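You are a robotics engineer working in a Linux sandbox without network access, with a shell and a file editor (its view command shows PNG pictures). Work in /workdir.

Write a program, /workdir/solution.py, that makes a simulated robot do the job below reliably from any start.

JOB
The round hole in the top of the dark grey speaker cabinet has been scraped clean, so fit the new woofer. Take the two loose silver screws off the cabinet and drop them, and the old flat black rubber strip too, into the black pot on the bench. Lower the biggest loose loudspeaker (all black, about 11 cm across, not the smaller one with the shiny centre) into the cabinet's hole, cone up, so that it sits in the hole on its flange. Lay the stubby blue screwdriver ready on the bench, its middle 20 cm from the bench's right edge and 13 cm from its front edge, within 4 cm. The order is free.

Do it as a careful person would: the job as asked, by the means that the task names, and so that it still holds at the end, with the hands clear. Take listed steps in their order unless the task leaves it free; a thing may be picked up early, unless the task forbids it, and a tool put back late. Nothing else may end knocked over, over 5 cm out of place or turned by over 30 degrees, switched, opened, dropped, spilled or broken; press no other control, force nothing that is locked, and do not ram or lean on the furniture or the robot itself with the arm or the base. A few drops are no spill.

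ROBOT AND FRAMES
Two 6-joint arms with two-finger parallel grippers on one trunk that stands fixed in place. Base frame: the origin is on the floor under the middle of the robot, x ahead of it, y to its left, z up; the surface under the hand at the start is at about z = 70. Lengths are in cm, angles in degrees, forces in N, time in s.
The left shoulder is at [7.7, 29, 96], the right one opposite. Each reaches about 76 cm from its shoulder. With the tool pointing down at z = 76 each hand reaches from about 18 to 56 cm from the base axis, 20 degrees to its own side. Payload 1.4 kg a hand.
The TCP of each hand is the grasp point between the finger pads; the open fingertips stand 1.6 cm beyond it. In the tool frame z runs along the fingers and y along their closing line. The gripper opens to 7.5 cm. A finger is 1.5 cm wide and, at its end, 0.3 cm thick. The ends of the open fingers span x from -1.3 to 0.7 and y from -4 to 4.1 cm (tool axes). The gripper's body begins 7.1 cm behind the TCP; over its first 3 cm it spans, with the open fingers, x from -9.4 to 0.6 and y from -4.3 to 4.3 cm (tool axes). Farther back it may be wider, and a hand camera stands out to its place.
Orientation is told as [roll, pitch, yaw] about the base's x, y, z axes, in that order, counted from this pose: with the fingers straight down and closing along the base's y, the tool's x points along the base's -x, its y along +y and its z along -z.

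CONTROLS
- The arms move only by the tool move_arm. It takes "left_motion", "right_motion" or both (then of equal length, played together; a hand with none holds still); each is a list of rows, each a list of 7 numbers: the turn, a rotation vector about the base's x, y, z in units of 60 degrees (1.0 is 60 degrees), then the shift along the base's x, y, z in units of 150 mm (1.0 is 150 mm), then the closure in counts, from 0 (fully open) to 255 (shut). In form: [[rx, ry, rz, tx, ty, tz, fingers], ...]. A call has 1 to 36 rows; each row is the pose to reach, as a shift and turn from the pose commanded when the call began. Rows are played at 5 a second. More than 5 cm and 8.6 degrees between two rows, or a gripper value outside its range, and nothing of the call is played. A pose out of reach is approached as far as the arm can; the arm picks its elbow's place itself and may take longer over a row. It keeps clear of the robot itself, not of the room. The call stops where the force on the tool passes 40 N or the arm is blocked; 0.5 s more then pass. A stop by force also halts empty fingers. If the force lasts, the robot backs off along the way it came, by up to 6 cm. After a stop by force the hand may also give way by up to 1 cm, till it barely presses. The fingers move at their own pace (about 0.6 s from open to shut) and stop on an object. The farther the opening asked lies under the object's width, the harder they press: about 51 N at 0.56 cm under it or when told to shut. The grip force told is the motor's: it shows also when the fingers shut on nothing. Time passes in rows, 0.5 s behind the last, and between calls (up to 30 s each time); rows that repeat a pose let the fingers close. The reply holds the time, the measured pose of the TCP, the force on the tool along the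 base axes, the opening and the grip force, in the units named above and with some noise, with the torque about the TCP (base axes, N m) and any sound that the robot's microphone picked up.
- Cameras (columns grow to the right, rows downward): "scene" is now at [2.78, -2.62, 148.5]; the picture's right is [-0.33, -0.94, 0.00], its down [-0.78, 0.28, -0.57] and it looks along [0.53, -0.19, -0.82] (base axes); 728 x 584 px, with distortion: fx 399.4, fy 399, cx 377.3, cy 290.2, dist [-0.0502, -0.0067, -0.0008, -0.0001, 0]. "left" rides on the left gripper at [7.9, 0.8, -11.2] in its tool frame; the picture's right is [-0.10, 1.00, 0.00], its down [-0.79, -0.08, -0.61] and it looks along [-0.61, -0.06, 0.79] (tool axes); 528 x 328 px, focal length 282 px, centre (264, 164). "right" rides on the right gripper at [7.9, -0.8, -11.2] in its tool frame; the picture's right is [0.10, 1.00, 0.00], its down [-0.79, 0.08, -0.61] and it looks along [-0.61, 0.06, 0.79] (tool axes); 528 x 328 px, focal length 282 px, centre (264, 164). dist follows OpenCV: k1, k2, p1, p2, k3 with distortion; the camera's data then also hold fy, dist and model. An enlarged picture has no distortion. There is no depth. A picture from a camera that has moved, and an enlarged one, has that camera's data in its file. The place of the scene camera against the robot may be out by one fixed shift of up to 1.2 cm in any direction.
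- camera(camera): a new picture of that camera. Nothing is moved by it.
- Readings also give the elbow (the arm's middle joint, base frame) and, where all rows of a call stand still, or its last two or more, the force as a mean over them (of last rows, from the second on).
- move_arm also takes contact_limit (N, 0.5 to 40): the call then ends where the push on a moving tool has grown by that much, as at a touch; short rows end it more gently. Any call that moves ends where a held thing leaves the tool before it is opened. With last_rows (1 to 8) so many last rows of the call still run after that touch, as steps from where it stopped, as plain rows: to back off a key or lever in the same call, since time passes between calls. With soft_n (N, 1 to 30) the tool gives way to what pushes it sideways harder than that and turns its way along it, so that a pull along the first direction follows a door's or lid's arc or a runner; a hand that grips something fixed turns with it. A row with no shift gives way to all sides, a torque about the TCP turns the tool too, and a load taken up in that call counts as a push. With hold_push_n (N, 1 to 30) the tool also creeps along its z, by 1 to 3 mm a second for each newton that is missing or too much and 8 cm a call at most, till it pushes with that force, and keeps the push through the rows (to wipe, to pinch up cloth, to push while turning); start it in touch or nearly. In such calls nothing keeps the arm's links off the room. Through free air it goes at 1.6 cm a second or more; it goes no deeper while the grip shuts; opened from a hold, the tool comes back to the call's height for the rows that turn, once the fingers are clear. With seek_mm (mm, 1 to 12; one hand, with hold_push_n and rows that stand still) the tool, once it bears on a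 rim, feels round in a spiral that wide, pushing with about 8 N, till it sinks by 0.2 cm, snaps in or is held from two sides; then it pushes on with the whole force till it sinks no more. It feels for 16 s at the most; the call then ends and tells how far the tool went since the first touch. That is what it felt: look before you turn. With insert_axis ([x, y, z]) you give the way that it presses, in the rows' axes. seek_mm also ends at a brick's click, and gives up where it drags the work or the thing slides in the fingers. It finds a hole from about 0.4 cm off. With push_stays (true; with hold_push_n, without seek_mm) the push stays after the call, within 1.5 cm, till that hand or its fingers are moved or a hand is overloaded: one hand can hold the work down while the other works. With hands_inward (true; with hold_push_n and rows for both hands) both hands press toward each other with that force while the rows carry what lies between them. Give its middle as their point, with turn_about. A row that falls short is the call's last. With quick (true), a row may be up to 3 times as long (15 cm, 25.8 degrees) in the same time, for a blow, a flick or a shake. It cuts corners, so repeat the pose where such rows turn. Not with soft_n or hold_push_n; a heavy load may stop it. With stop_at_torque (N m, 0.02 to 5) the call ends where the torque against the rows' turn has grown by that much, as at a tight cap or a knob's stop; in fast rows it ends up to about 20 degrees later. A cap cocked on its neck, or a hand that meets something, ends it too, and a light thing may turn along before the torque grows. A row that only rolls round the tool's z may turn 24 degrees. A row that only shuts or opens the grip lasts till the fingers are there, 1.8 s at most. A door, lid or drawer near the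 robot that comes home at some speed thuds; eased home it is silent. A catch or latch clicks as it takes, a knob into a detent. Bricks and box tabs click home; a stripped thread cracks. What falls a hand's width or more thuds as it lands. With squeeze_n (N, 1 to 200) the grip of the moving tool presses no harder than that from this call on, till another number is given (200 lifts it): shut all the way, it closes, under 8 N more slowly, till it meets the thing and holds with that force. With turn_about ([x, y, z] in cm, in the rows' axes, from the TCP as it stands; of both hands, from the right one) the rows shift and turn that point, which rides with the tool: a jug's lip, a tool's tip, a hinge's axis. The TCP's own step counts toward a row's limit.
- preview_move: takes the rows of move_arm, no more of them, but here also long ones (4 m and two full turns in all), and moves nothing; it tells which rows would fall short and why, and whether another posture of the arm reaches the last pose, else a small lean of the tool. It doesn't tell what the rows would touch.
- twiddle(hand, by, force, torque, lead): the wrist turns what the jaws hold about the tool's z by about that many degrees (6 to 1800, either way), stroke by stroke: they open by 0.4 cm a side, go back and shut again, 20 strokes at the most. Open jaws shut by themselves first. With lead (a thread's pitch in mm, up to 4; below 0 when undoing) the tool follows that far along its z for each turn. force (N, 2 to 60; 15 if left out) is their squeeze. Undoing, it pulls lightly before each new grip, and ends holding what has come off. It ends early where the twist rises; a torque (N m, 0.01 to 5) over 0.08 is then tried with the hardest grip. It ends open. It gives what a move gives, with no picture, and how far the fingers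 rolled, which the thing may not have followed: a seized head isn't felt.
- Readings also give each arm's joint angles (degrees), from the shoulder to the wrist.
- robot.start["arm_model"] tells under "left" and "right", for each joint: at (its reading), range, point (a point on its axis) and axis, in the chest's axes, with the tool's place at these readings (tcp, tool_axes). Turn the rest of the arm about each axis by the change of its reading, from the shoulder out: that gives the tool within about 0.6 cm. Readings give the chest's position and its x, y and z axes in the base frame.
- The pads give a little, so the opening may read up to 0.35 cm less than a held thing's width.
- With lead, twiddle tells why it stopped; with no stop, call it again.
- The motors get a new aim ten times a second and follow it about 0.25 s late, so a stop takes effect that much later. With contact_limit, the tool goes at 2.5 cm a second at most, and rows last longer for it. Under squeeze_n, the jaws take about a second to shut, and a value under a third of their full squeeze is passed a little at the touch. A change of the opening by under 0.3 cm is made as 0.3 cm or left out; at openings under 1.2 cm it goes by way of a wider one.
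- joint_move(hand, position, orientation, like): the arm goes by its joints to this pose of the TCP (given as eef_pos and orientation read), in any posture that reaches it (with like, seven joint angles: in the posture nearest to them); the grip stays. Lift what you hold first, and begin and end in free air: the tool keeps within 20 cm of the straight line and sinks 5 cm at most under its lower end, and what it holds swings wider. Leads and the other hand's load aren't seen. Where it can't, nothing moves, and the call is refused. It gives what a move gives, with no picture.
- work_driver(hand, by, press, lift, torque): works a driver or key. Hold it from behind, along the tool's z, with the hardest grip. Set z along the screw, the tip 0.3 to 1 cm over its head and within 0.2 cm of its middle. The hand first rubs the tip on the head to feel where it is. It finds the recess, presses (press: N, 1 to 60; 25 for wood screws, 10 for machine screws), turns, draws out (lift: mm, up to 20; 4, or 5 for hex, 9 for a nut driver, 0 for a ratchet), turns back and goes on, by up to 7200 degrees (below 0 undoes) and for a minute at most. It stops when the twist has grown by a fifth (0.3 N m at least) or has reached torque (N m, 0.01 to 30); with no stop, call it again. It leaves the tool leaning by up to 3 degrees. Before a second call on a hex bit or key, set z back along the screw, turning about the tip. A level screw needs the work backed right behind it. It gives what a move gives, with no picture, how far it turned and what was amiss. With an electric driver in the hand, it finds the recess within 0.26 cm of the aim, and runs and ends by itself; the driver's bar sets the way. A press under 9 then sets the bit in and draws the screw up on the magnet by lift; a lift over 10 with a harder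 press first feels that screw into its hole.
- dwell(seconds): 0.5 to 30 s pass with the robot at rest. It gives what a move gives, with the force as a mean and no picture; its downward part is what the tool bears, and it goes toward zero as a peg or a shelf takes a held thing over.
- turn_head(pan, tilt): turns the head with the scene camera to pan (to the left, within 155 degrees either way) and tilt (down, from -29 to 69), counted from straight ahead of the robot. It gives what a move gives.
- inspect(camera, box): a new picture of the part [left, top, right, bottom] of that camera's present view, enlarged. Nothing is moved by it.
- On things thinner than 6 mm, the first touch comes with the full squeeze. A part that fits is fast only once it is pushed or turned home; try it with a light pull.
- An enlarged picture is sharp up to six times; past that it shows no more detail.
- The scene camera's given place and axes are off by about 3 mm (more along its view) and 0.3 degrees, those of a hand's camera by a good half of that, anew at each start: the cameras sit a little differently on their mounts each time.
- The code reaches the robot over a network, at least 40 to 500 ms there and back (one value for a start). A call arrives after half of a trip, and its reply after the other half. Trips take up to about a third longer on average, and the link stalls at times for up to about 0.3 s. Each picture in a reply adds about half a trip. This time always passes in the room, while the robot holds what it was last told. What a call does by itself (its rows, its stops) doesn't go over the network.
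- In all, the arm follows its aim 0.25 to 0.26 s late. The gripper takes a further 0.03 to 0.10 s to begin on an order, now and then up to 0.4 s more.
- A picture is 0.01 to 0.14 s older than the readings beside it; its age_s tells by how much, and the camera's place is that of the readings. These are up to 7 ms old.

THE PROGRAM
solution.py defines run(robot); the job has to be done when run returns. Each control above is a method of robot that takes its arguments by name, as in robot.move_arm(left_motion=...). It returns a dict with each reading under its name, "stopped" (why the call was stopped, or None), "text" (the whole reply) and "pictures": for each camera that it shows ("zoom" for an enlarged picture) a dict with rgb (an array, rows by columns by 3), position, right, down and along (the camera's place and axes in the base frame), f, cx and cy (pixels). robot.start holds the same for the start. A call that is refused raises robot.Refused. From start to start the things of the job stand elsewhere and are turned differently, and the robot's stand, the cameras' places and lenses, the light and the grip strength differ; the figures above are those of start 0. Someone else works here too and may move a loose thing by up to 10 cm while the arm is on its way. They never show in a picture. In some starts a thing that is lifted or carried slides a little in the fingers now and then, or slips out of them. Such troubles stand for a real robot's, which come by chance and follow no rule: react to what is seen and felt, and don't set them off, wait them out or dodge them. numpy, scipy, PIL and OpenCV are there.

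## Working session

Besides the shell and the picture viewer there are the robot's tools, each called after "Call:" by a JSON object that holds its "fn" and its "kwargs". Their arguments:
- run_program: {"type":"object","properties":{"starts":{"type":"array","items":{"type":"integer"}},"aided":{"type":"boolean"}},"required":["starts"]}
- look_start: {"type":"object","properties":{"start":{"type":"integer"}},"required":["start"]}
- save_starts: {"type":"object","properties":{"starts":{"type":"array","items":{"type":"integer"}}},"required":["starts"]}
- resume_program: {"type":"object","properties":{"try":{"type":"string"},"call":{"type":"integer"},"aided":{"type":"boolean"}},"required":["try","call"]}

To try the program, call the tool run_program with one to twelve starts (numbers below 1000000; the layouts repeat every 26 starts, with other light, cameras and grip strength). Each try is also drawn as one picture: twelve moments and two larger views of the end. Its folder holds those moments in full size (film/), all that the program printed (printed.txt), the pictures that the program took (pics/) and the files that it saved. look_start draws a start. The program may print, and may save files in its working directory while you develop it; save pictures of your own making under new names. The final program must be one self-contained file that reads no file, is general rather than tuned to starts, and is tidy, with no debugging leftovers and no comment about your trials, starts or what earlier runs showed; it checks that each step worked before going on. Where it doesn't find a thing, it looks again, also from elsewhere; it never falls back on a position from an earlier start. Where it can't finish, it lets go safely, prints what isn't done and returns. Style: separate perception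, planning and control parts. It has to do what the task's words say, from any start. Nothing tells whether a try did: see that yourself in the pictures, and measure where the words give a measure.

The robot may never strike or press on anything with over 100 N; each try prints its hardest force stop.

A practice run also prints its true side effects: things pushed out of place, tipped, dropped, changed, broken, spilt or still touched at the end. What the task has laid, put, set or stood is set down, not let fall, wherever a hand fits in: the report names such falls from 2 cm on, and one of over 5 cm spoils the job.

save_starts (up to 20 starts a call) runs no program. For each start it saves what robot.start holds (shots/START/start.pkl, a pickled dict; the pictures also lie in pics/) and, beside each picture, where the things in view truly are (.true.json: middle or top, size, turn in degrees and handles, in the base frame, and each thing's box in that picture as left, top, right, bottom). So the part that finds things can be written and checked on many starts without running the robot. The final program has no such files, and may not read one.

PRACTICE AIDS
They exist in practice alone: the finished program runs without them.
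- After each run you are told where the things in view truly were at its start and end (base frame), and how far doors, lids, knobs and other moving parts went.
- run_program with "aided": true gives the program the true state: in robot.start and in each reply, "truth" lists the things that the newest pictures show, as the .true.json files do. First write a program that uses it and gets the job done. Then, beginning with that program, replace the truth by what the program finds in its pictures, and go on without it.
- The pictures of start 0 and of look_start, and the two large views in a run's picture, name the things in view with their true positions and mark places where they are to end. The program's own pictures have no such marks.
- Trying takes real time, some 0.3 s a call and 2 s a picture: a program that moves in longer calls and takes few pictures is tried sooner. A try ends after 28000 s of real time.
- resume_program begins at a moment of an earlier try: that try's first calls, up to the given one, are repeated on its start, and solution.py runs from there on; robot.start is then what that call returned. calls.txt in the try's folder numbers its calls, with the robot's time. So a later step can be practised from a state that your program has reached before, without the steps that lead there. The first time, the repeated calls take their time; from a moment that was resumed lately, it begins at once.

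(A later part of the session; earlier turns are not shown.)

```bash
cd /workdir && sed -n 700,1180p solution.py
```

```text
    head: np.ndarray    # its head if it stands
    upright: bool


def screws_on_cabinet(view, cabinet, pattern):
    """The screws on the cabinet's top panel that show as the pattern; best first."""
    middle = cabinet @ Pose.level((np.mean(CABINET_X), 0, SCREW_RADIUS))
    feet = [view.onto(cabinet.apply((*foot, z)), middle.p[2]) for foot in CABINET_FEET for z in (0, 1, FOOT_HEIGHT)]

    def bare_panel(points):
        x, y, _ = np.moveaxis(cabinet.local(points), -1, 0)
        return ((CABINET_X[0] + 1 < x) & (x < CABINET_X[1] - 1) & (abs(y) < CABINET_HALF_WIDTH - 1)
                & (np.hypot(x, y) > HOLE_RING + 0.5) & (np.hypot(abs(x) - PILOT_HOLES, abs(y) - PILOT_HOLES) > 0.45)
                & np.all([length(points - foot) > FOOT_RADIUS + 0.1 for foot in feet], axis=0))

    def silvery(plan, _):
        light, cool, _ = np.moveaxis(plan - np.nanmedian(plan, axis=(0, 1)), -1, 0)
        pale = cv2.blur(light, (5, 5)) > 0.35
        glinting = (cv2.blur(abs(light), (7, 7)) > 0.2) & (ndimage.maximum_filter(light, 13) > 0.3)
        return (pale if pattern is SHINING_SCREW else glinting) & (ndimage.minimum_filter(cool, 5) > -0.4)

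    return [Screw(lying=cabinet.inverse() @ pose @ Pose.level((0.3, 0, 0)),
                  head=cabinet.local(view.onto(pose.p, cabinet.p[2] + SCREW_HEAD)),
                  upright=abs(wrap(pose.yaw - bearing(view.origin - pose.p))) < 12)
            for pose in match(view, pattern, middle, 10.5, silvery, bare_panel)]


def sight_screw(view, head, reach):
    """Where an upright screw's head is, seen from the side, if it is as far away as head; or None."""
    sight = unit(at_height(view.origin - head, 0))
    facing = Pose(head, np.c_[-UP, np.cross(UP, sight), sight])
    pose = next(match(view, SHINING_SCREW, facing, reach, yaws=np.array([-6.0, 0.0, 6.0])), None)
    return pose and pose.p


# --------------------------------------------------------------------------
# Planning: from poses of things to poses and paths of a hand
# --------------------------------------------------------------------------

SCREW_GAP, PINCH_GAP, WOOFER_GAP, DRIVER_GAP, FULL_GAP = 2.6, 3.8, 2.8, 6.4, 7.5
FINGER_WIDTH = 1.5
FINGER_CORNER = np.array([0.6, 0.0, 1.6])    # the lowest point of leaning fingers
HEAD_DEPTH = 1.05                            # how far that goes below the head of an upright screw
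PAST_FINGERS, AT_FINGERTIPS, BETWEEN_FINGERS = 19, 23, 27    # lines of sight of the hand's camera, from the tool's z
CLOSE_VIEW = 23.0                            # from the hand's camera to a small thing on the bench
HOVER = 15.0                                 # so high the woofer clears the cabinet, though the arm sags
SECOND_GRASP = 30.0                          # the cost of setting a thing down and taking it anew
WOOFER_SOLIDS = [(circle(EAR_RADIUS, 12), 0.5), (circle(MAGNET_RADIUS, 8) - WOOFER_HEIGHT * UP, 0.5)]


@dataclass
class Scene:
    """The bench, and the poses of the things as last seen."""
    bench: Bench = field(default_factory=Bench)
    poses: dict = field(default_factory=dict)

    def in_front(self, points, margin=1.0):
        """Which points are over the uncluttered part of the bench, in front of the cabinet."""
        return (((self.poses["cabinet"].p - points) @ heading(self.bench.yaw) > 8 + 2 * margin)
                & self.bench.holds(points, margin))

    def beside_pot(self, points):
        """Which points are over that part of the bench, and not in the pot."""
        return self.in_front(points) & ("pot" not in self.poses or self.blocks()["pot"].distance(points) > 0)

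    def bare(self, points, margin=1.0):
        """Which points are over that part of the bench, and clear of the larger things on it."""
        things = [block for name, block in self.blocks().items() if name in self.poses]
        return self.in_front(points, margin) & np.all([thing.distance(points) > 1.3 * margin for thing in things], 0)

    def free_spots(self):
        """Points of the bench where there is room to set a thing down."""
        spots = np.array(list(product(range(28, 55, 4), range(-40, 41, 5), [BENCH_Z])))
        return spots[self.bare(spots, 7)]

    def edge_area(self, edge):
        """The middle and the reach of the area in which an edge of the bench is looked for."""
        cabinet = Pose.level(self.poses["cabinet"].p, self.bench.yaw)
        return (cabinet.apply((-45, 15, 0)), 26) if edge == "front edge" else (cabinet.apply((-25, -22, 0)), 20)

    def blocks(self):
        shapes = {"pot": ((0, 0, 0), (0, 0), POT_RING + 0.2),
                  "woofer": ((0, 0, 0), (0, 0), EAR_RADIUS),
                  "screwdriver": ((0, 0, DRIVER_RADIUS), (3.1, 0), DRIVER_RADIUS),
                  "cabinet": ((np.mean(CABINET_X), 0, 0), (np.ptp(CABINET_X) / 2, CABINET_HALF_WIDTH), 0)}
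        blocks = {name: Block(self.poses[name] @ Pose.level(top), half_size, radius)
                  for name, (top, half_size, radius) in shapes.items() if name in self.poses}
        blocks["plate"] = replace(PLATE, radius=0.5)
        blocks["trunk"] = Block(Pose.level((-2, 0, 170)), (7, 7))
        blocks["bench"] = Block(Pose.level((0, 0, BENCH_Z)), radius=200)
        if "cabinet" in self.poses:
            cabinet = self.poses["cabinet"]
            for x, y in CABINET_FEET:
                blocks["foot", x, y] = Block(cabinet @ Pose.level((x, y, FOOT_HEIGHT)), radius=FOOT_RADIUS)
            back = at_height(cabinet.p + 42 * heading(self.bench.yaw), BENCH_Z + 10)
            blocks["back of the bench"] = Block(Pose.level(back, self.bench.yaw), (50, 100))
        return blocks


@dataclass
class Space:
    """The room that an arm has. Its fingers and load may come near the blocks named in touching."""
    hand: str
    blocks: dict
    gap: float
    touching: tuple = ()
    load: tuple = ()

    def clearances(self, angles):
        """How far the arm, and the fingers with their load, are from the nearest block."""
        joints, tool = skeleton(self.hand, angles)
        fingers = finger_solids(tool, self.gap) + [(tool.apply(points), radius) for points, radius in self.load]
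        least = []
        for solids, ignored in ((arm_solids(joints, tool), ()), (fingers, self.touching)):
            points = np.vstack([points for points, _ in solids])
            radii = np.concatenate([np.full(len(points), radius) for points, radius in solids])
            least.append(min((block.distance(points) - radii).min()
                             for name, block in self.blocks.items() if name not in ignored))
        return np.array(least)

    def strain(self, *poses):
        """A cost that grows as the poses come near joint limits and obstacles; infinite beyond them."""
        postures = (posture(self.hand, pose) for pose in poses)
        postures = list(takewhile(lambda angles: joint_margin(angles) > 2, postures))
        if len(postures) < len(poses):
            return np.inf
        margin = min(map(joint_margin, postures))
        arm, fingers = np.min([self.clearances(angles) for angles in postures], axis=0)
        if min(arm, fingers) < 0.1:
            return np.inf
        stretch = max(0, STEADY_ELBOW - min(angles[2] for angles in postures))
        return 10 / min(margin, 20) + (stretch / 10) ** 2 + 4 / min(arm, 4) + 0.7 / min(fingers, 2)

    def taking(self, view, *poses):
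        """The strain of a look with the fingers wide open, or of the poses that follow, whichever is more."""
        strain = self.strain(*poses)
        return max(strain, replace(self, gap=FULL_GAP).strain(view)) if np.isfinite(strain) else strain

    def burden(self, angles):
        """A cost that grows once the load is so far out that it bends the wrist's soft joint too much."""
        joints, tool = skeleton(self.hand, angles)
        lever = (tool.apply(self.load[0][0].mean(0)) - joints[2]) @ heading(angles[0])
        return max(0, lever - 19) ** 2 / 8

    def route(self, start, goal):
        """Tool poses from start to goal, straight in the joints or by way of one other posture.

        A load is kept as level as can be.
        """
        ends = np.array([posture(self.hand, start), posture(self.hand, goal)])
        first, last = map(self.clearances, ends)
        detours = np.random.default_rng(0).normal(0, np.outer(np.linspace(0, 45, 150), (1, 1, 1, 1, 1, 0)))
        best, least = None, np.inf
        for via in (ends.mean(0) + detours).clip(*(JOINT_LIMITS + (6, -6)).T):
            cost = length(ends - via).sum() / 100
            if cost < least:
                postures = np.vstack([np.linspace(ends[0], via, 10)[:-1], np.linspace(via, ends[1], 10)])
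                path = [skeleton(self.hand, angles)[1] for angles in postures]
                if self.load:
                    path = [unrolled(pose) for pose in path]
                    postures = [posture(self.hand, pose) for pose in path]
                    cost += (3 * max(abs(pose.R[2, 2]) for pose in path) + max(0, -min(map(joint_margin, postures)))
                             + max(map(self.burden, postures)) / 40 + max(pose.p[2] for pose in path) / 25)
                for angles, pose in zip(postures, path):
                    wanted = np.minimum(first + 0.3 * length(pose.p - start.p), last + 0.3 * length(pose.p - goal.p))
                    if cost < least:
                        cost += np.sum((wanted.clip(max=4.5) - self.clearances(angles)).clip(0) ** 2)
                if cost < least:
                    best, least = path, cost
        return best[1:-1] + [goal]

    def low_route(self, start, goal):
        """A route at the goal's height if that is free, so that a load that slips does not fall far."""
        path = replace(self, load=()).route(start, goal)
        low = [Pose(at_height(pose.p, goal.p[2]), pose.R) for pose in path]
        return low if np.isfinite(self.strain(*low)) else path


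def ranked(options):
    """The feasible ones among (cost, plan) pairs, the cheapest first."""
    return sorted((option for option in options if np.isfinite(option[0])), key=lambda option: option[0])


def cheapest(options, what):
    for _, plan in ranked(options):
        return plan
    raise Failed(f"no way to {what}")


def tool_at(point, axes, tool_point=FINGERTIP):
    """The tool pose that brings one of its points to point."""
    return Pose(point - axes @ tool_point, axes)


def viewing(point, axes, distance, sight=AT_FINGERTIPS):
    return tool_at(point, axes, CAMERA + distance * turn("y", -sight) @ UP)


def unrolled(pose):
    """The pose rolled about the fingers till its x is level."""
    return pose @ Pose.level((0, 0, 0), wrap(bearing((pose.R[2, 1], -pose.R[2, 0])), 180))


def backed_off(pose, distance):
    return pose.shifted(-distance * pose.R[:, 2])


def parking(hand):
    return Pose(np.array([15.0, 52.0 * SIDE[hand], 104.0]), tool_axes(68 * SIDE[hand], 22))


def facing(hand, point):
    return bearing(point - shoulder(hand))


def plan_showing(scene, hand, pose, load):
    """The pose with the whole arm swung just so far that it does not hide its load from the head."""
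    def options():
        for swing in range(-20, 81, 10):
            swung = Pose.level(shoulder(hand), -SIDE[hand] * swing) @ pose.shifted(-shoulder(hand))
            joints, _ = skeleton(hand, posture(hand, swung))
            forearm = np.vstack([np.linspace(joints[1], joints[2], 8), joints[3]]) - EYE
            sights = unit(swung.apply(load[0][0]) - EYE)
            hidden = np.mean(length(np.cross(forearm[:, None], sights)).min(0) < 6)
            yield Space(hand, scene.blocks(), 0.0, load=load).strain(swung) + abs(swing) / 10 + 50 * hidden, swung

    return cheapest(options(), "show it to the camera")


def plan_overlook(scene, hand, point, azimuth, distance):
    """A pose from which the hand's camera looks at point as steeply as the arm allows."""
    space = Space(hand, scene.blocks(), SCREW_GAP)
    poses = {lean: viewing(point, tool_axes(azimuth, lean), distance, PAST_FINGERS) for lean in range(20, 65, 5)}
    return cheapest(((space.strain(pose) + lean / 20, pose) for lean, pose in poses.items()), "look closely")


def plan_look_down(scene, point):
    """A hand, and a pose from which its camera looks down at point, the picture's long side along x."""
    def options():
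        for hand, azimuth, lean, distance in product(SIDE, range(0, 360, 15), (-15, 0), (26, 32)):
            pose = viewing(point, tool_axes(azimuth, lean), distance, BETWEEN_FINGERS)
            cost = Space(hand, scene.blocks(), FULL_GAP).strain(pose) + lean / 15 - distance / 6 - 2 * abs(pose.R[0, 1])
            yield cost, (hand, pose)

    return cheapest(options(), "look at the bench")


def screw_grasp(point, axes, depth):
    """Fingers on both sides of a point, their corner so deep below it and their edges equally far from it."""
    slope = length(axes[:2, 2]) / -axes[2, 2]
    beyond = (depth * slope - min(depth / slope, FINGER_WIDTH)) / 2
    return tool_at(point + beyond * heading(bearing(axes[:, 2])) - depth * UP, axes, FINGER_CORNER)


def screw_view(hand, head, axes):
    """The nearest steady pose from which the hand's camera sees the screw against what it stands on."""
    axes = tool_axes(bearing(axes[:, 2]), min(np.degrees(np.arccos(-axes[2, 2])), 54))
    for distance in range(18, 27, 2):
        pose = viewing(head, axes, distance, PAST_FINGERS)
        if posture(hand, pose)[2] > STEADY_ELBOW - 10:
            break
    return pose


def screw_options(scene, cabinet, screws, hands):
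    """Costs of the hands and their axes for taking the first screw.

    The fingertips keep away from the cabinet's edge; a screw that lies is best taken from above, across its shank.
    """
    screw, *others = screws
    blocks = replace(scene, poses=scene.poses | {"cabinet": cabinet}).blocks()
    blocks |= {other: Block(Pose.level(cabinet.apply(other.head)), radius=0.4) for other in others}
    point = cabinet.apply(screw.head if screw.upright else screw.lying.p)
    depth = HEAD_DEPTH if screw.upright else SCREW_RADIUS
    for hand in hands:
        dropping, space = drop_cost(scene, hand), Space(hand, blocks, SCREW_GAP, ("cabinet",))
        for skew, lean in product(range(-56, 57, 8), range(2, 75, 3)):
            azimuth = facing(hand, point) + skew
            grasp = screw_grasp(point, tool_axes(azimuth, lean), depth)
            strain = space.strain(grasp, grasp.shifted(2 * UP), screw_view(hand, point, grasp.R))
            tips = grasp.apply(FINGER_CORNER + np.outer((-1, 1), (0, SCREW_GAP / 2, 0)))
            overhang = max(0, 1.4 + blocks["cabinet"].distance(tips - 5 * UP).max())
            askew = abs(lean - 45) if screw.upright else lean + abs(wrap(azimuth - cabinet.yaw - screw.lying.yaw, 180))
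            yield dropping + strain + 3 * overhang ** 2 + askew / 20 + abs(skew) / 50, (hand, grasp.R)


def pinching_options(scene, thing, places, cant):
    """Costs of the hands and their poses in the frame of a thin thing on the bench, at one of the places along it.

    Skew fingers are a last resort: they tend to turn the thing rather than to grip it.
    """
    for hand in SIDE:
        dropping, space = drop_cost(scene, hand), Space(hand, scene.blocks(), PINCH_GAP, ("bench",))
        for end, skew, lean, along in product((0, 180), range(-30, 31, 15), range(-30, 31, 10), places):
            grip = tool_at(np.array([along, 0, 0]), tool_axes(end + skew, lean) @ turn("x", cant))
            grasp = thing @ grip
            strain = space.taking(viewing(thing.p, grasp.R, CLOSE_VIEW), grasp)
            yield dropping + strain + ((lean + 6) / 16) ** 2 + abs(along) + (skew / 8) ** 2, (hand, grip)


def over_pot(pot, axes):
    return tool_at(pot.p + 7 * UP - 6 * at_height(axes[:, 2], 0), axes)


def drop_options(scene, hand, best_lean=30):
    """Costs and tool axes for letting something go in the pot's mouth."""
    pot, space = scene.poses["pot"], Space(hand, scene.blocks(), 2.0, ("pot",))
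    for skew, lean in product(range(-45, 46, 15), range(20, 51, 5)):
        axes = tool_axes(facing(hand, pot.p) + skew, lean)
        strain = space.strain(over_pot(pot, axes), tool_at(pot.p - 2 * UP, axes))
        yield strain + abs(lean - best_lean) / 20 + abs(skew) / 100, axes


def drop_cost(scene, hand):
    return min(cost for cost, _ in drop_options(scene, hand)) + length(scene.poses["pot"].p - shoulder(hand)) / 20


def ear_grip(ear, skew, lean, roll):
    """The tool in the woofer's frame, one finger above an ear and one below."""
    return tool_at(WOOFER_RADIUS * heading(ear) - 0.12 * UP, tool_axes(ear + 180 + skew, lean, roll), (-0.3, 0, 0.7))


def tipping(tool):
    """The shift that tips the woofer toward the slope of leaning fingers, which would squeeze a level flange out."""
    return -tool.R[2, 2] * (5 * UP + 4 * heading(bearing(tool.R[:, 2])))


def woofer_in_hand(skew, roll, droop=4):
    """The woofer in the tool's frame, once the fingers have drawn its flange flat between them."""
    return ear_grip(0, skew, 90 + droop, roll).inverse().shifted(0.35 * UP)


def woofer_load(skew, roll):
    return tuple((woofer_in_hand(skew, roll).apply(points), radius) for points, radius in WOOFER_SOLIDS)


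def woofer_view(woofer, grasp):
    """A pose behind the grasp, dipped no more than the hand's camera needs to see the top of the flange."""
    dip = Rotation.from_rotvec(max(0, 130 - grasp.tilt) * unit(np.cross(UP, grasp.R[:, 2])), degrees=True)
    return viewing(woofer.p, dip.as_matrix() @ grasp.R, 26)


def seating_options(scene, hand, skew, roll):
    """Costs and tool poses that hold the woofer in the hole, its far side on the panel."""
    cabinet = scene.poses["cabinet"]
    space = Space(hand, scene.blocks(), 1.0, ("cabinet", "woofer"))
    loaded = replace(space, load=woofer_load(skew, roll))
    for azimuth, lean in product(range(-120, 121, 5), (80, 84, 88)):
        seat = tool_at(cabinet.p + 0.9 * UP, tool_axes(azimuth, lean, roll), woofer_in_hand(skew, roll).p)
        strain = space.strain(seat, seat.shifted(HOVER * UP), backed_off(seat, 3))
        if np.isfinite(strain):
            yield strain + loaded.burden(posture(hand, seat)) + (88 - lean) / 10, seat


def coming_from(start, hand, options):
    """The options, each dearer by how far the joints have to turn from start."""
    return [(cost + length(posture(hand, pose) - posture(hand, start)) / 100, pose) for cost, pose in options]


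def woofer_options(scene, woofer, skews=range(-60, 61, 10)):
    """Costs of the ways to pinch the woofer; very dear where the hand can't go on to seat it."""
    for hand, skew, roll in product(SIDE, skews, (-90, 90)):
        space, seats = Space(hand, scene.blocks(), WOOFER_GAP, ("woofer",)), None
        for ear, lean, slant in product(range(0, 360, 90), range(40, 81, 5), (0, 0.4)):
            grip, lift = ear_grip(ear, skew, lean, roll), UP + slant * heading(0)
            grasp = woofer @ grip
            strain = space.taking(woofer_view(woofer, grasp), grasp, backed_off(grasp, 3),
                                  *(grasp.shifted(tipping(grasp) + height * lift) for height in (0, 4, 8)))
            if np.isfinite(strain):
                seats = list(seating_options(scene, hand, skew, roll)) if seats is None else seats
                seating = min((cost for cost, _ in coming_from(grasp, hand, seats)), default=SECOND_GRASP)
                steepness = ((80 - lean) / 15) ** 2
                yield seating + strain + steepness + (skew / 20) ** 2 + 5 * slant, (hand, grip, skew, roll, lift)


def nudging_options(scene, best_azimuth):
    """Costs of the hands and their paths for pushing in over the rim of the hole."""
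    hole = scene.poses["cabinet"].p
    for hand, azimuth, lean, roll in product(SIDE, range(-120, 121, 10), (70, 80), (-90, 0, 90)):
        path = [tool_at(hole + height * UP - out * heading(azimuth), tool_axes(azimuth, lean, roll))
                for out, height in ((10, 6), (8, 1.8), (2, 1.8))]
        strain = Space(hand, scene.blocks(), 0.0, ("woofer",)).strain(*path)
        yield strain + abs(wrap(azimuth - best_azimuth)) / 10, (hand, path)


def righting_options(scene, woofer):
    """Costs of the hands and their paths for tipping a toppled woofer back by the top of its flange."""
    face = bearing(woofer.R[:, 2])
    for hand, skew, lean in product(SIDE, range(-180, 180, 15), range(0, 41, 10)):
        path = [tool_at(at_height(woofer.p + out * heading(face), TOPPLED_Z + height), tool_axes(face + skew, -lean))
                for out, height in ((3, 9), (2, 3.7), (-7, 3.7))]
        yield Space(hand, scene.blocks(), 0.0, ("woofer",)).strain(*path) + abs(skew) / 100, (hand, path)


def laying_options(space, thing, grip, spot):
    """Costs and poses at spot for a thing that was taken, with grip, from the pose thing."""
    for spin in range(-180, 180, 15):
        pose = Pose.level(at_height(spot, thing.p[2]), thing.yaw + spin)
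        tool = pose @ grip
        yield space.strain(tool, tool.shifted(6 * UP), backed_off(tool, 3)) + abs(spin) / 400, pose


def handle_options(space, screwdriver):
    """Costs and tool poses, in the screwdriver's frame, for gripping its handle."""
    for end, skew, lean, cant in product((0, 180), (-20, 0, 20), range(-30, 31, 15), range(-40, 41, 10)):
        grip = tool_at(np.array([DRIVER_HANDLE, 0, 0]), turn("x", cant) @ tool_axes(end + skew, lean), (-0.3, 0, 0.7))
        grasp = screwdriver @ grip
        strain = space.taking(viewing(screwdriver.p, grasp.R, CLOSE_VIEW), grasp, backed_off(grasp, 4))
        yield strain + ((lean + 5) / 25) ** 2 + (cant / 20) ** 2 + abs(skew) / 15, grip


def screwdriver_options(scene, screwdriver, goal):
    """Costs of the hands and their grips for taking the screwdriver and laying it at goal."""
    for hand in SIDE:
        space = Space(hand, scene.blocks(), DRIVER_GAP, ("bench", "screwdriver"))
        for cost, grip in ranked(handle_options(space, screwdriver))[:40]:
            yield cost + min(cost for cost, _ in laying_options(space, screwdriver, grip, goal)), (hand, grip)


# --------------------------------------------------------------------------
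# Control: moving the arms and taking pictures
# --------------------------------------------------------------------------

ROW_SHIFT, ROW_TURN, MOST_ROWS = 3.6, 7.0, 36
EMPTY_GAP, FULL_SQUEEZE, GENTLE_SQUEEZE = 0.06, 200, 12
FRICTION_LAG = np.array([0.21, 0.62, 0.25, 0.23, 0.25, 0.27])    # by how much each joint trails its aim


class Arm:
    """One arm. Steps are reckoned from where it is, so what its soft joints sag stays made up for."""

    def __init__(self, rig, hand):
        self.rig, self.hand = rig, hand
        self.asked_gap = FULL_GAP
        self.holding = False
        self.lag = np.zeros(6)
        self.misreading = np.eye(3)     # the turn from the hand's axes as read to its true ones, where known
        self.camera_shift = camera_shift(View(hand, rig.readings["pictures"][hand]), self.reading)

    @property
    def reading(self):
        readings = self.rig.readings
        return Pose(np.array(readings[self.hand + "_eef_pos"], float),
                    turn("xyz", readings[self.hand + "_orientation"]) @ tool_axes(0, 0))

    @property
    def pose(self):
        return bent(self.hand, self.reading, self.misreading)

    def as_read(self, pose):
        return bent(self.hand, pose, self.misreading.T)

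    @property
    def gap(self):
        return self.rig.readings[self.hand + "_finger_gap"]

    def solids(self):
        joints, _ = skeleton(self.hand, posture(self.hand, self.pose))
        return (finger_solids(self.pose, self.gap) + arm_solids(joints, self.pose)
                + [(np.array([joints[0] - 5 * UP, joints[1]]), 6.0)])

    def level(self, seen, yaw):
        """The true pose of a level thing that the hand's camera has seen; any tilt in it is the hand's own."""
        place = self.pose.local(seen.p)
        self.misreading = turn("z", yaw) @ seen.R.T @ self.misreading
        return Pose.level(self.pose.apply(place), yaw)

    def play(self, steps, **options):
        closure = 255 * (1 - self.asked_gap / FULL_GAP)
        rows = [[*map(float, step / (60, 60, 60, 15, 15, 15)), closure] for step in steps]
        stopped = self.rig.call("move_arm", **{self.hand + "_motion": rows}, **options)["stopped"]
        if self.holding and self.gap < EMPTY_GAP:
            self.holding = False
            raise Failed("it slipped out of the fingers")
        if stopped:
            raise Failed(f"the {self.hand} arm was stopped: {stopped}")

    def follow(self, path, pace=1.0):
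        """Pass through the poses, easing in and out of each call."""
        path = [self.reading, *map(self.as_read, path)]
        steps = np.array([here.step_to(there) for here, there in zip(path, path[1:])])
```

```bash
cd /workdir && sed -n 1180,1500p solution.py
```

```text
        steps = np.array([here.step_to(there) for here, there in zip(path, path[1:])])
        rows = np.cumsum(np.r_[0, np.maximum(length(steps[:, :3]) / ROW_TURN, length(steps[:, 3:]) / ROW_SHIFT)])

        def pose_at(row):
            share, index = np.modf(np.interp(row, rows, np.linspace(0, len(steps) - 1e-9, len(rows))))
            return path[int(index)].moved(share * steps[int(index)])

        stops = np.linspace(0, rows[-1], int(rows[-1] / 24) + 2)
        for first, last in zip(stops, stops[1:]):
            count = min(int(np.pi / 2 * (last - first) / pace) + 3, MOST_ROWS)
            eased = (1 - np.cos(np.linspace(0, np.pi, count + 1))) / 2
            self.lead([pose_at(row) for row in first + (last - first) * eased])

    def lead(self, poses):
        """One call from the first pose through the others, each joint aimed ahead by its friction."""
        postures = [posture(self.hand, pose) for pose in poses]
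        lags = [self.lag]
        for change in np.diff(postures, axis=0):
            lags.append((lags[-1] + (2 * change).clip(-0.6, 0.6)).clip(-FRICTION_LAG, FRICTION_LAG))
        start, *aims = (skeleton(self.hand, angles + lag - self.lag)[1] for angles, lag in zip(postures, lags))
        expected = posture(self.hand, self.reading) + postures[-1] - postures[0]
        self.play([start.step_to(aim) for aim in aims])
        self.lag = (lags[-1] + expected - posture(self.hand, self.reading)).clip(-FRICTION_LAG, FRICTION_LAG)

    def shift(self, vector, pace=0.4):
        self.follow([self.pose.shifted(vector)], pace)

    def settle(self, goal, tolerance, tries=4):
        """Work off what friction has left between the tool and goal."""
        for _ in range(tries):
            error = self.pose.step_to(goal)
            if length(error[3:]) < tolerance and length(error[:3]) < 3:
                break
            self.follow([self.pose.moved(0.7 * error)], 0.4)

    def move(self, goal, tolerance, pace=0.4, tries=4):
        self.follow([goal], pace)
        self.settle(goal, tolerance, tries)

    def lift(self, height):
        """Rise by height, also where the aim lay far below what the hand rested on."""
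        self.move(self.pose.shifted(height * UP), 0.25 * height, tries=2)

    def touch(self):
        """Creep down till the fingers, or what they hold, rest on something."""
        self.play(np.zeros((14, 6)), hold_push_n=5, insert_axis=[0, 0, -1])

    def open(self, gap):
        self.asked_gap, self.holding = gap, False
        self.play(np.zeros((2, 6)))

    def loosen(self):
        self.open(max(self.asked_gap, min(self.gap + 1, FULL_GAP)))

    def grip(self, thickest, squeeze=FULL_SQUEEZE):
        self.asked_gap = 0.0
        self.play(np.zeros((5, 6)), squeeze_n=squeeze)
        self.holding = EMPTY_GAP <= self.gap <= thickest
        if not self.holding:
            raise Failed(f"the fingers shut to {self.gap} cm")

    def grip_on_ground(self, width, squeeze=FULL_SQUEEZE):
        """Grip a thing narrower than width as low as the ground lets both fingertips come."""
        self.touch()
        self.open(width)
        self.touch()
        self.grip(width - 0.1, squeeze)


class Rig:
    """The robot with its arms, cameras and latest readings."""

    def __init__(self, robot):
        self.robot, self.readings = robot, dict(robot.start)
        self.arms = {hand: Arm(self, hand) for hand in SIDE}
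        self.wide_views = {}

    def call(self, control, **arguments):
        try:
            reply = getattr(self.robot, control)(**arguments)
        except self.robot.Refused as refusal:
            raise Failed(f"{control} was refused: {refusal}") from refusal
        self.readings.update(reply)
        return reply

    def turn_head(self, pan, tilt):
        if length(np.subtract(self.readings["head pan, tilt"], (pan, tilt))) > 1:
            self.call("turn_head", pan=pan, tilt=tilt)
            self.wide_views.pop("scene", None)

    def mount(self, camera):
        return self.arms[camera].pose if camera in self.arms else Pose.level((0, 0, 0))

    def view(self, camera, picture, enlarged):
        if camera in self.arms:
            arm = self.arms[camera]
            picture = picture | {axis: arm.misreading @ picture[axis] for axis in ("right", "down", "along")}
            picture["position"] = arm.pose.apply(arm.reading.local(picture["position"]) + arm.camera_shift)
            return View(camera, picture, arm.solids()[:3] + [(PLATE_POINTS, 0.5)], (3.0, 1.5))
        solids = [solid for arm in self.arms.values() for solid in arm.solids()]
        return View(camera, picture, solids + [(PLATE_POINTS, 1.0)], (0.3, 0.7 if enlarged else 0.01))

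    def look(self, camera):
        view = self.view(camera, self.call("camera", camera=camera)["pictures"][camera], enlarged=False)
        self.wide_views[camera] = view, self.mount(camera)
        return view

    def look_closely(self, camera, point, reach):
        """An enlarged view of what lies within reach of point."""
        if camera not in self.wide_views:
            self.look(camera)
        wide, mount = self.wide_views[camera]
        point = mount.apply(self.mount(camera).local(point))
        half = wide.size * np.clip(reach * wide.scale(point) / wide.size[1], 1 / 12, 1 / 2)
        middle = np.nan_to_num(wide.project(point)).clip(half, wide.size - half)
        box = [int(edge) for edge in (*(middle - half), *(middle + half))]
        return self.view(camera, self.call("inspect", camera=camera, box=box)["pictures"]["zoom"], enlarged=True)


# --------------------------------------------------------------------------
# Skills: getting about and looking round
# --------------------------------------------------------------------------

AHEAD = Pose.level((45, 0, BENCH_Z))
HEAD_TURNS = ((0, 54), (-35, 60), (35, 60))                     # counted from straight across the bench
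BLIND_SPOTS = np.array([(x, y + aside, BENCH_Z) for x, aside in ((26, 0), (22, 10))
                        for y in (-3, -45, -24, 18)])           # where the plate is in the head's way
ON_BENCH = {"woofer": WOOFER, "screwdriver": DRIVER, "strip": STRIP, "screw": SCREW_ON_WOOD}


class Worker:
    """The robot, together with what it knows of the scene."""

    def __init__(self, robot):
        self.rig, self.scene = Rig(robot), Scene()

    def travel(self, arm, goal, pace=1.0, load=()):
        """Bring an arm to goal round whatever is in the way."""
        arm.misreading = np.eye(3)
        arm.follow(Space(arm.hand, self.scene.blocks(), arm.gap, load=load).route(arm.pose, goal), pace)

    def park(self, but=None):
        for arm in self.rig.arms.values():
            if arm is not but and length(arm.pose.p - parking(arm.hand).p) > 5:
                self.travel(arm, parking(arm.hand))

    def ready(self, hand, gap=FULL_GAP):
        """An arm with its fingers set, the other one out of its way."""
        arm = self.rig.arms[hand]
        self.park(but=arm)
        arm.open(gap)
        return arm

    def inspect(self, point, reach):
        """An enlarged view from the head, which turns toward point unless it has that well in view."""
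        sight, (pan, tilt) = unit(point - EYE), self.rig.readings["head pan, tilt"]
        if sight @ tool_axes(pan, 90 - tilt)[:, 2] < np.cos(np.radians(27)):
            self.rig.turn_head(bearing(sight), 50)
        return self.rig.look_closely("scene", point, reach)

    def head_views(self):
        """Views of the bench from the head, with the arms out of the way."""
        self.park()
        for pan, tilt in HEAD_TURNS:
            self.rig.turn_head(self.scene.bench.yaw + pan, tilt)
            yield self.rig.look("scene")

    def hand_views(self):
        """Views from the hands of what the head can't see."""
        for spot in BLIND_SPOTS:
            hand, pose = plan_look_down(self.scene, spot)
            if not self.rig.arms[hand].holding:
                self.travel(self.ready(hand), pose)
                yield self.rig.look(hand)

    def survey(self, *wanted):
        """Note where things are, from as many views as it takes to see the wanted ones. Returns the names seen."""
        seen = set(self.scene.bench.edges) - set(wanted)
        things = [name for name in ON_BENCH if name != "screw" or name in wanted]
        for views in (self.head_views, self.hand_views):
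            for view in views():
                seen |= {name for name in ("pot", "cabinet") if name not in seen and self.note(name, view)}
                if "cabinet" in self.scene.poses:
                    seen |= {name for name in things if name not in seen and self.note(name, view)}
                    seen |= {name for name in EDGES if name not in seen and self.note_edge(name, view, seen)}
                if seen.issuperset(wanted):
                    return seen
            if "cabinet" not in (seen if "cabinet" in wanted else self.scene.poses):
                break       # the arms could run into it
        raise Failed("can't find the " + " and the ".join(set(wanted) - seen))

    def note(self, name, view):
        if name == "pot":
            pose = find_ring(view, POT, POT_RING, AHEAD, 60)
        elif name == "cabinet":
            pose = self.find_cabinet(view)
        else:
            pose = self.find_thing(ON_BENCH[name], view)
        if pose:
            if not self.scene.poses:
                self.scene.bench.yaw = bench_yaw(view, pose.p)
            self.scene.poses[name] = pose if toppled(pose) else Pose.level(pose.p, pose.yaw)
        return bool(pose)

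    def note_edge(self, name, view, seen):
        """Where the screwdriver shows too, the edge is reckoned from it, so that the camera's error drops out."""
        bench, (middle, reach) = self.scene.bench, self.scene.edge_area(name)
        edge = find_edge(view, middle, bench.inward(name), reach)
        if edge:
            if view.camera == "scene":
                bench.yaw = wrap(edge.yaw - EDGES[name])
            driver = "screwdriver" in seen and confirm(view, DRIVER, self.scene.poses["screwdriver"].p)
            bench.edges[name] = edge.p + (self.scene.poses["screwdriver"].p - driver.p if driver else 0)
        return bool(edge)

    def find_cabinet(self, view):
        """The cabinet's pose if its hole shows, and a closer look finds that at the right height; else None."""
        hole = find_ring(view, HOLE, HOLE_RING, AHEAD, 60)
        close = hole and self.rig.look_closely(view.camera, hole.p, 13)
        hole = hole and fit_ring(close, hole, HOLE_RING)
        return Pose.level(hole.p, cabinet_yaw(close, hole.p)) if hole and lies_like(hole, HOLE) else None

    def find_thing(self, pattern, view):
        """The pose of a thing on the bench that also stands up to a closer look, or None."""
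        area = self.scene.bare if pattern is SCREW_ON_WOOD else self.scene.beside_pot
        for rough in islice(find_on_bench(view, pattern, AHEAD.p, 50, area), 4):
            pose = confirm(self.rig.look_closely(view.camera, rough.p, 10), pattern, rough.p)
            if pose:
                return Pose(at_height(pose.p, pattern.z), pose.R)
        return None


# --------------------------------------------------------------------------
# The job
# --------------------------------------------------------------------------

SCREW_COUNT = 2
EAR_GRIP, BASKET_GRIP = 0.145, 0.45      # on the woofer's flange, the fingers' gap reads between these
DRIVER_PLACE, DRIVER_TOLERANCE = {"front edge": 13.0, "right edge": 20.0}, 2.0


class Step:
    """A step of the job: a thing is taken and put in its place until a look shows that it is done."""
    name = aim = ""
    attempts = 4
    outline = np.linspace((-4, 0, 0), (4, 0, 0), 5)     # holds whatever is laid on the bench, in its frame

    def __init__(self, worker):
        self.worker, self.rig, self.scene = worker, worker.rig, worker.scene
        self.arm, self.failures = None, 0
        self.origin, self.grip = None, None     # where the thing was taken from, and the tool's pose in its frame

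    def finish(self):
        """Tells whether the step is done in the end."""
        try:
            for _ in range(self.attempts):
                if self.done():
                    return True
                self.attempt()
            return self.done()
        except Failed as trouble:
            print(f"{self.name}: {trouble}")
            return False

    def attempt(self):
        self.arm = None
        try:
            self.act()
        except Failed as trouble:
            if not self.arm:        # no hand can get at it as things stand
                raise
            print(f"{self.name}: {trouble}")
            self.failures += 1
            self.let_go()

    def act(self):
        self.take()
        for _ in range(3):
            try:
                return self.put()
            except Failed as trouble:
                if not self.arm.holding:
                    raise
                print(f"{self.name}: {trouble}")
                self.arm.lift(7)
        raise Failed("it has to be taken anew")

    def let_go(self):
        """Leave the hand empty and clear, whatever it was doing."""
        for _ in range(3):
            with suppress(Failed):
                if self.arm and self.arm.holding:
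                    self.set_down()
                elif self.arm:
                    self.withdraw()
                return

    def choose(self, options):
        """The best way to take the thing; after repeated failures, one of the next best."""
        chance, spread = np.random.default_rng(self.failures), 2.0 * (self.failures > 1)
        return cheapest(((cost + spread * chance.random(), way) for cost, way in options), "reach it")

    def close_in(self, gap):
        """Look at the thing with the hand's camera, and return the grasp as that camera sees it."""
        known, pattern = self.scene.poses[self.name], ON_BENCH[self.name]
        self.worker.travel(self.arm, viewing(known.p, (known @ self.grip).R, CLOSE_VIEW))
        yaws = known.yaw + np.linspace(-22.5, 22.5, 7)
        self.origin = next(find_on_bench(self.rig.look(self.arm.hand), pattern, known.p, 4.5, yaws=yaws), None)
        if not self.origin:
            raise Failed("it is not where it was")
        self.arm.open(gap)
        return self.origin @ self.grip

    def withdraw(self):
        self.arm.loosen()
        self.arm.lift(5)

    def space(self):
        return Space(self.arm.hand, self.scene.blocks(), self.arm.gap + 2, ("bench", self.name))

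    def resting_options(self):
```

```bash
cd /workdir && sed -n 1500,1810p solution.py
```

```text
    def resting_options(self):
        return [(cost + length(spot - self.origin.p) / 20, pose) for spot in self.scene.free_spots()
                for cost, pose in laying_options(self.space(), self.origin, self.grip, spot)]

    def set_down(self):
        self.lay(cheapest(self.resting_options(), "set it down"))

    def lay(self, pose):
        arm = self.arm
        space = replace(self.space(), load=((self.grip.inverse().apply(self.outline), 2.0),))
        arm.follow(space.low_route(arm.pose, (pose @ self.grip).shifted(3.5 * UP)), 0.6)
        arm.move((pose @ self.grip).shifted(2 * UP), 0.3)
        arm.touch()
        arm.open(arm.gap + 2)
        self.scene.poses[self.name] = pose
        arm.shift(7 * UP, 0.3)


class IntoPot(Step):
    """Something is dropped into the pot. It counts once the fingers have let it go inside the rim."""
    dropped = 0
    drop_lean, drop_point = 30, FINGERTIP
    pot_lost = False

    def pinch_up(self, places):
        """Take a thin thing off the bench, at one of the places along it, with the fingertips on the wood."""
        cant = (0, 0, 3, -3)[self.failures % 4]     # the fingertips may not be as level as they read
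        hand, self.grip = self.choose(pinching_options(self.scene, self.scene.poses[self.name], places, cant))
        arm = self.arm = self.worker.ready(hand)
        arm.move(self.close_in(PINCH_GAP).shifted(2 * UP), 0.3)
        arm.grip_on_ground(1.8, GENTLE_SQUEEZE)
        arm.lift(6)

    def put(self):
        arm, confirmed = self.arm, self.pot_lost
        if self.pot_lost:
            self.worker.survey("pot")
        pot = self.scene.poses["pot"]
        axes = cheapest(drop_options(self.scene, arm.hand, self.drop_lean), "reach the pot")
        self.worker.travel(arm, over_pot(pot, axes))
        for height in (3, -2):
            seen = fit_ring(self.rig.look(arm.hand), pot, POT_RING, reach=4.5)
            if seen:
                pot, confirmed = arm.level(seen, seen.yaw), True
            self.pot_lost = not confirmed
            if self.pot_lost:
                raise Failed("the pot is not where it was")
            arm.move(tool_at(pot.p + height * UP, axes, self.drop_point), 0.6, tries=1)
        arm.open(arm.gap + 1.5)
        self.dropped += 1
        arm.shift(9 * UP)


class Screws(IntoPot):
    name, aim, attempts = "screw", "both screws in the pot", 7
    loose = ()

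    def done(self):
        self.worker.survey("pot", *{"cabinet"} - set(self.scene.poses))
        cabinet = self.scene.poses["cabinet"]
        view = self.worker.inspect(cabinet.p, 13)
        self.loose = [screw for screw in screws_on_cabinet(view, cabinet, SHINING_SCREW) if screw.upright]
        if self.dropped >= SCREW_COUNT:
            return not self.loose
        self.loose = self.loose or screws_on_cabinet(view, cabinet, SCREW_ON_PANEL)
        if not self.loose:
            self.worker.survey(self.name)
        return False

    def take(self):
        if self.loose:
            self.take_from_cabinet()
        else:
            self.pinch_up((0,))

    def take_from_cabinet(self):
        cabinet, screw = self.scene.poses["cabinet"], self.loose[0]
        hand, axes = self.choose(screw_options(self.scene, cabinet, self.loose, SIDE))
        arm = self.arm = self.worker.ready(hand, SCREW_GAP)
        self.worker.travel(arm, plan_overlook(self.scene, hand, cabinet.apply(screw.head / 2), bearing(axes[:, 2]), 28))
        seen = fit_ring(self.rig.look_closely(hand, cabinet.p, 9), cabinet, HOLE_RING, reach=4.5)
        if not seen:
            raise Failed("the cabinet is not where it was")
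        cabinet = arm.level(seen, seen.yaw)
        _, axes = self.choose(screw_options(self.scene, cabinet, self.loose, [hand]))
        head = self.sight(cabinet, screw.head, axes) if screw.upright else None
        if head is None:
            slide = 0.8 * at_height(axes[:, 2], 0)      # leaning fingers slide on by this much as they touch
            arm.move(screw_grasp(cabinet.apply(screw.lying.p), axes, SCREW_RADIUS).shifted(1.3 * UP - slide), 0.2)
            arm.touch()
        else:
            arm.move(screw_grasp(head, axes, HEAD_DEPTH).shifted(2 * UP), 0.2)
            arm.move(screw_grasp(head, axes, HEAD_DEPTH), 0.25, pace=0.15, tries=2)
        arm.grip(1.6)
        self.origin, self.grip = Pose.level(at_height(arm.pose.p, BENCH_Z)), tool_at(UP, tool_axes(0, 10))
        arm.lift(5)
        arm.shift(-10 * heading(self.scene.bench.yaw), 0.6)     # away from the hole

    def sight(self, cabinet, place, axes):
        """Where the head of a screw is that should stand at a place in the cabinet's frame, or None."""
        self.arm.move(screw_view(self.arm.hand, cabinet.apply(place), axes), 0.6)
        seen = fit_ring(self.rig.look(self.arm.hand), cabinet, HOLE_RING)
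        if seen and length(seen.p - cabinet.p) < 1:
            cabinet = seen
        view = self.rig.look_closely(self.arm.hand, cabinet.apply(place), 3)
        head = sight_screw(view, cabinet.apply(place), 1.5)
        if head is None:
            return None
        cabinet = cabinet @ Pose.level((0, 0, 0), bearing(cabinet.local(head)) - bearing(place))
        return view.origin + unit(head - view.origin) * length(cabinet.apply(place) - view.origin)


class Strip(IntoPot):
    name, aim = "strip", "the rubber strip in the pot"

    def done(self):
        return self.name not in self.worker.survey("pot", *([] if self.dropped else [self.name]))

    def take(self):
        self.pinch_up((-2, 0, 2))
        self.drop_lean = np.clip(40 - np.degrees(np.arcsin(self.grip.R[2, 0])), 30, 50)     # to go in end first
        self.drop_point = (FINGERTIP + self.grip.inverse().p) / 2


class Woofer(Step):
    name, aim, attempts = "woofer", "the woofer in the cabinet's hole", 5
    skew = roll = azimuth = 0       # of the hand that holds it
    lifted = askew = False

    def done(self):
        if self.lifted:
            self.worker.park()
            cabinet = self.scene.poses["cabinet"]
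            view = self.worker.inspect(cabinet.p, 11)
            seen = fit_woofer(view, spun(cabinet.shifted(0.3 * UP), 45), 4)
            if seen and length(seen.p - cabinet.p) < 1.5 and seen.tilt < 5:
                return True
            self.askew = hole_filling(view, cabinet) > 0.3 and not self.askew
        if not self.askew:
            self.worker.survey("cabinet", self.name)
        return False

    def act(self):
        if self.askew:      # where it tips out of the fingers, its magnet lands on the rim on the hand's side
            self.push(nudging_options(self.scene, self.azimuth))
        elif toppled(self.scene.poses[self.name]):
            self.push(righting_options(self.scene, self.scene.poses[self.name]))
        else:
            super().act()

    def take(self):
        woofer = self.origin = self.scene.poses[self.name]
        hand, self.grip, self.skew, self.roll, lift = self.choose(woofer_options(self.scene, woofer))
        arm = self.arm = self.worker.ready(hand)
        self.worker.travel(arm, woofer_view(woofer, woofer @ self.grip))
        grasp = arm.level(self.find(woofer), woofer.yaw) @ self.grip
        grasp = Pose(arm.as_read(grasp).p, grasp.R)     # the joints are to keep to their planned angles
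        arm.open(WOOFER_GAP)
        self.worker.travel(arm, backed_off(grasp, 3), 0.6)
        arm.settle(backed_off(grasp, 3), 0.3)
        arm.move(grasp, 0.3, pace=0.2, tries=2)
        self.pinch()
        del self.scene.poses[self.name]
        self.lifted = True
        arm.shift(13 * lift, 0.3)

    def find(self, woofer):
        """The woofer as the hand's camera sees it. A fingertip may hide an eyelet, so in doubt it looks twice."""
        arm = self.arm
        seen = seek_woofer(self.rig.look_closely(arm.hand, woofer.p, 11), woofer)
        if not seen or length(woofer.step_to(seen)[:3]) > 8:
            arm.follow([arm.pose @ Pose(np.zeros(3), turn("y", -4))])
            seen = seek_woofer(self.rig.look_closely(arm.hand, woofer.p, 11), woofer)
        if not seen:
            raise Failed("it is not where it was")
        return seen

    def pinch(self):
        """Tip the woofer with the lower finger under an ear, and shut the fingers on the flange there.

        Their gap tells where they are: too far in, on the basket, or too far out, on the thin ear alone.
        """
        arm = self.arm
        ahead = heading(bearing(arm.pose.R[:, 2]))
        arm.shift(tipping(arm.pose), 0.2)
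        arm.grip(WOOFER_GAP)
        for tried in range(7):
            if arm.gap < BASKET_GRIP and (arm.gap > EAR_GRIP or tried > 3):
                return
            step = 0.4 if arm.gap < BASKET_GRIP else -0.5
            arm.open(arm.gap + 0.6)
            arm.move(arm.pose.shifted(step * ahead), 0.2, tries=2)
            arm.grip(WOOFER_GAP)
        arm.loosen()
        raise Failed("the fingers don't find its flange")

    def sight(self):
        """The woofer's pose in the tool's frame, as the head camera sees it: it may have swivelled in the fingers."""
        tool, expected = self.arm.pose, woofer_in_hand(self.skew, self.roll, droop=10)
        seen = fit_held_woofer(self.worker.inspect(tool.apply(expected.p), 11), tool @ expected, 6)
        if not seen:
            return expected
        skew = wrap(bearing(tool.R[:, 2]) - bearing(seen.p - tool.p))
        if abs(skew - self.skew) > 20:
            self.skew = round(skew)
        return tool.inverse() @ seen

    def hover(self):
        """Bring the woofer over the hole. Returns the tool's axes for seating it, and its pose in the tool's frame."""
        arm, load = self.arm, woofer_load(self.skew, self.roll)
        seats = seating_options(self.scene, arm.hand, self.skew, self.roll)
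        above = cheapest(coming_from(arm.pose, arm.hand, seats), "seat it from this grasp").shifted(HOVER * UP)
        self.azimuth = bearing(above.apply(woofer_in_hand(self.skew, self.roll).p) - above.p)
        self.worker.travel(arm, plan_showing(self.scene, arm.hand, above, load), 0.5, load)
        held = self.sight()
        if length((arm.pose.p - above.p)[:2]) > 6:
            self.worker.travel(arm, above, 0.5, load)
        return above.R, held

    def put(self):
        arm, skew = self.arm, self.skew
        if not any(seating_options(self.scene, arm.hand, skew, self.roll)):
            self.set_down()
            return
        axes, held = self.hover()
        if self.skew != skew:
            axes, held = self.hover()
        for height, depth in ((10, 4), (6.5, 4), (3.5, 2), (1.2, 0)):   # centre the part that is to pass the rim
            goal = tool_at(self.scene.poses["cabinet"].p + (height - depth) * UP, axes, held.apply(-depth * UP))
            arm.move(goal, 0.4, pace=0.2, tries=1)
            if length(arm.pose.p - goal.p) > 2:
                raise Failed("it does not go down into the hole")
        self.release()

    def push(self, options):
        hand, (above, outside, inside) = self.choose(options)
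        arm = self.arm = self.worker.ready(hand, 0.0)
        self.worker.travel(arm, above)
        arm.move(outside, 0.4)
        arm.follow([inside], 0.1)
        arm.follow([outside, above], 0.15)

    def release(self):
        """Lower the hand till it bears no weight, and slide the fingers off the ear."""
        arm = self.arm
        arm.shift(-3.2 * UP, 0.15)
        arm.open(1.3)
        back = -unit(at_height(arm.pose.R[:, 2], 0))
        arm.shift(4 * back, 0.08)
        arm.shift(6 * UP + back)

    def withdraw(self):
        self.arm.loosen()
        self.arm.follow([backed_off(self.arm.pose, 3), backed_off(self.arm.pose, 4).shifted(3 * UP)], 0.4)

    def set_down(self):
        """Stand the woofer where it is easy to take to the cabinet."""
        def options():
            for cost, pose in ranked(self.resting_options())[:60:3]:
                ways = woofer_options(self.scene, pose, skews=(-20, 0, 20))
                yield cost + min((cost for cost, _ in ways), default=2 * SECOND_GRASP), pose

        arm, pose = self.arm, cheapest(options(), "set it down")
        self.worker.travel(arm, (pose @ self.grip).shifted(10 * UP), 0.5, woofer_load(self.skew, self.roll))
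        arm.move((pose @ self.grip).shifted(3.5 * UP), 1.0, pace=0.2, tries=1)
        self.scene.poses[self.name] = pose
        self.release()


class Screwdriver(Step):
    name, aim = "screwdriver", "the screwdriver in its place on the bench"
    offset = None       # from where the survey saw the screwdriver to where the hand found it
    lifted = False      # and not laid down since; where it slips out, it is laid anew

    def done(self):
        self.worker.survey(*EDGES, self.name)
        miss = self.scene.poses[self.name].p - self.scene.bench.point(DRIVER_PLACE)
        return length(miss[:2]) < DRIVER_TOLERANCE and not self.lifted

    def take(self):
        driver = self.scene.poses[self.name]
        hand, self.grip = self.choose(screwdriver_options(self.scene, driver, self.scene.bench.point(DRIVER_PLACE)))
        arm = self.arm = self.worker.ready(hand)
        grasp = self.close_in(DRIVER_GAP)
        self.offset = self.origin.p - driver.p
        arm.move(backed_off(grasp, 4), 0.3)
        arm.move(backed_off(grasp, 1), 0.5, pace=0.2, tries=1)
        arm.grip_on_ground(4.4)
        del self.scene.poses[self.name]
        self.lifted = True
        arm.move(backed_off(grasp, 4), 1.0, tries=2)

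    def put(self):
        goal = self.scene.bench.point(DRIVER_PLACE) + self.offset
        self.lay(cheapest(laying_options(self.space(), self.origin, self.grip, goal), "lay it in its place"))
        self.lifted = False


def run(robot):
    worker = Worker(robot)
    steps = [step(worker) for step in (Screws, Strip, Woofer, Screwdriver)]
    for _ in range(3):
        steps = [step for step in steps if not step.finish()]
    with suppress(Failed):
        worker.park()
    for step in steps:
        print("Not done:", step.aim)
```

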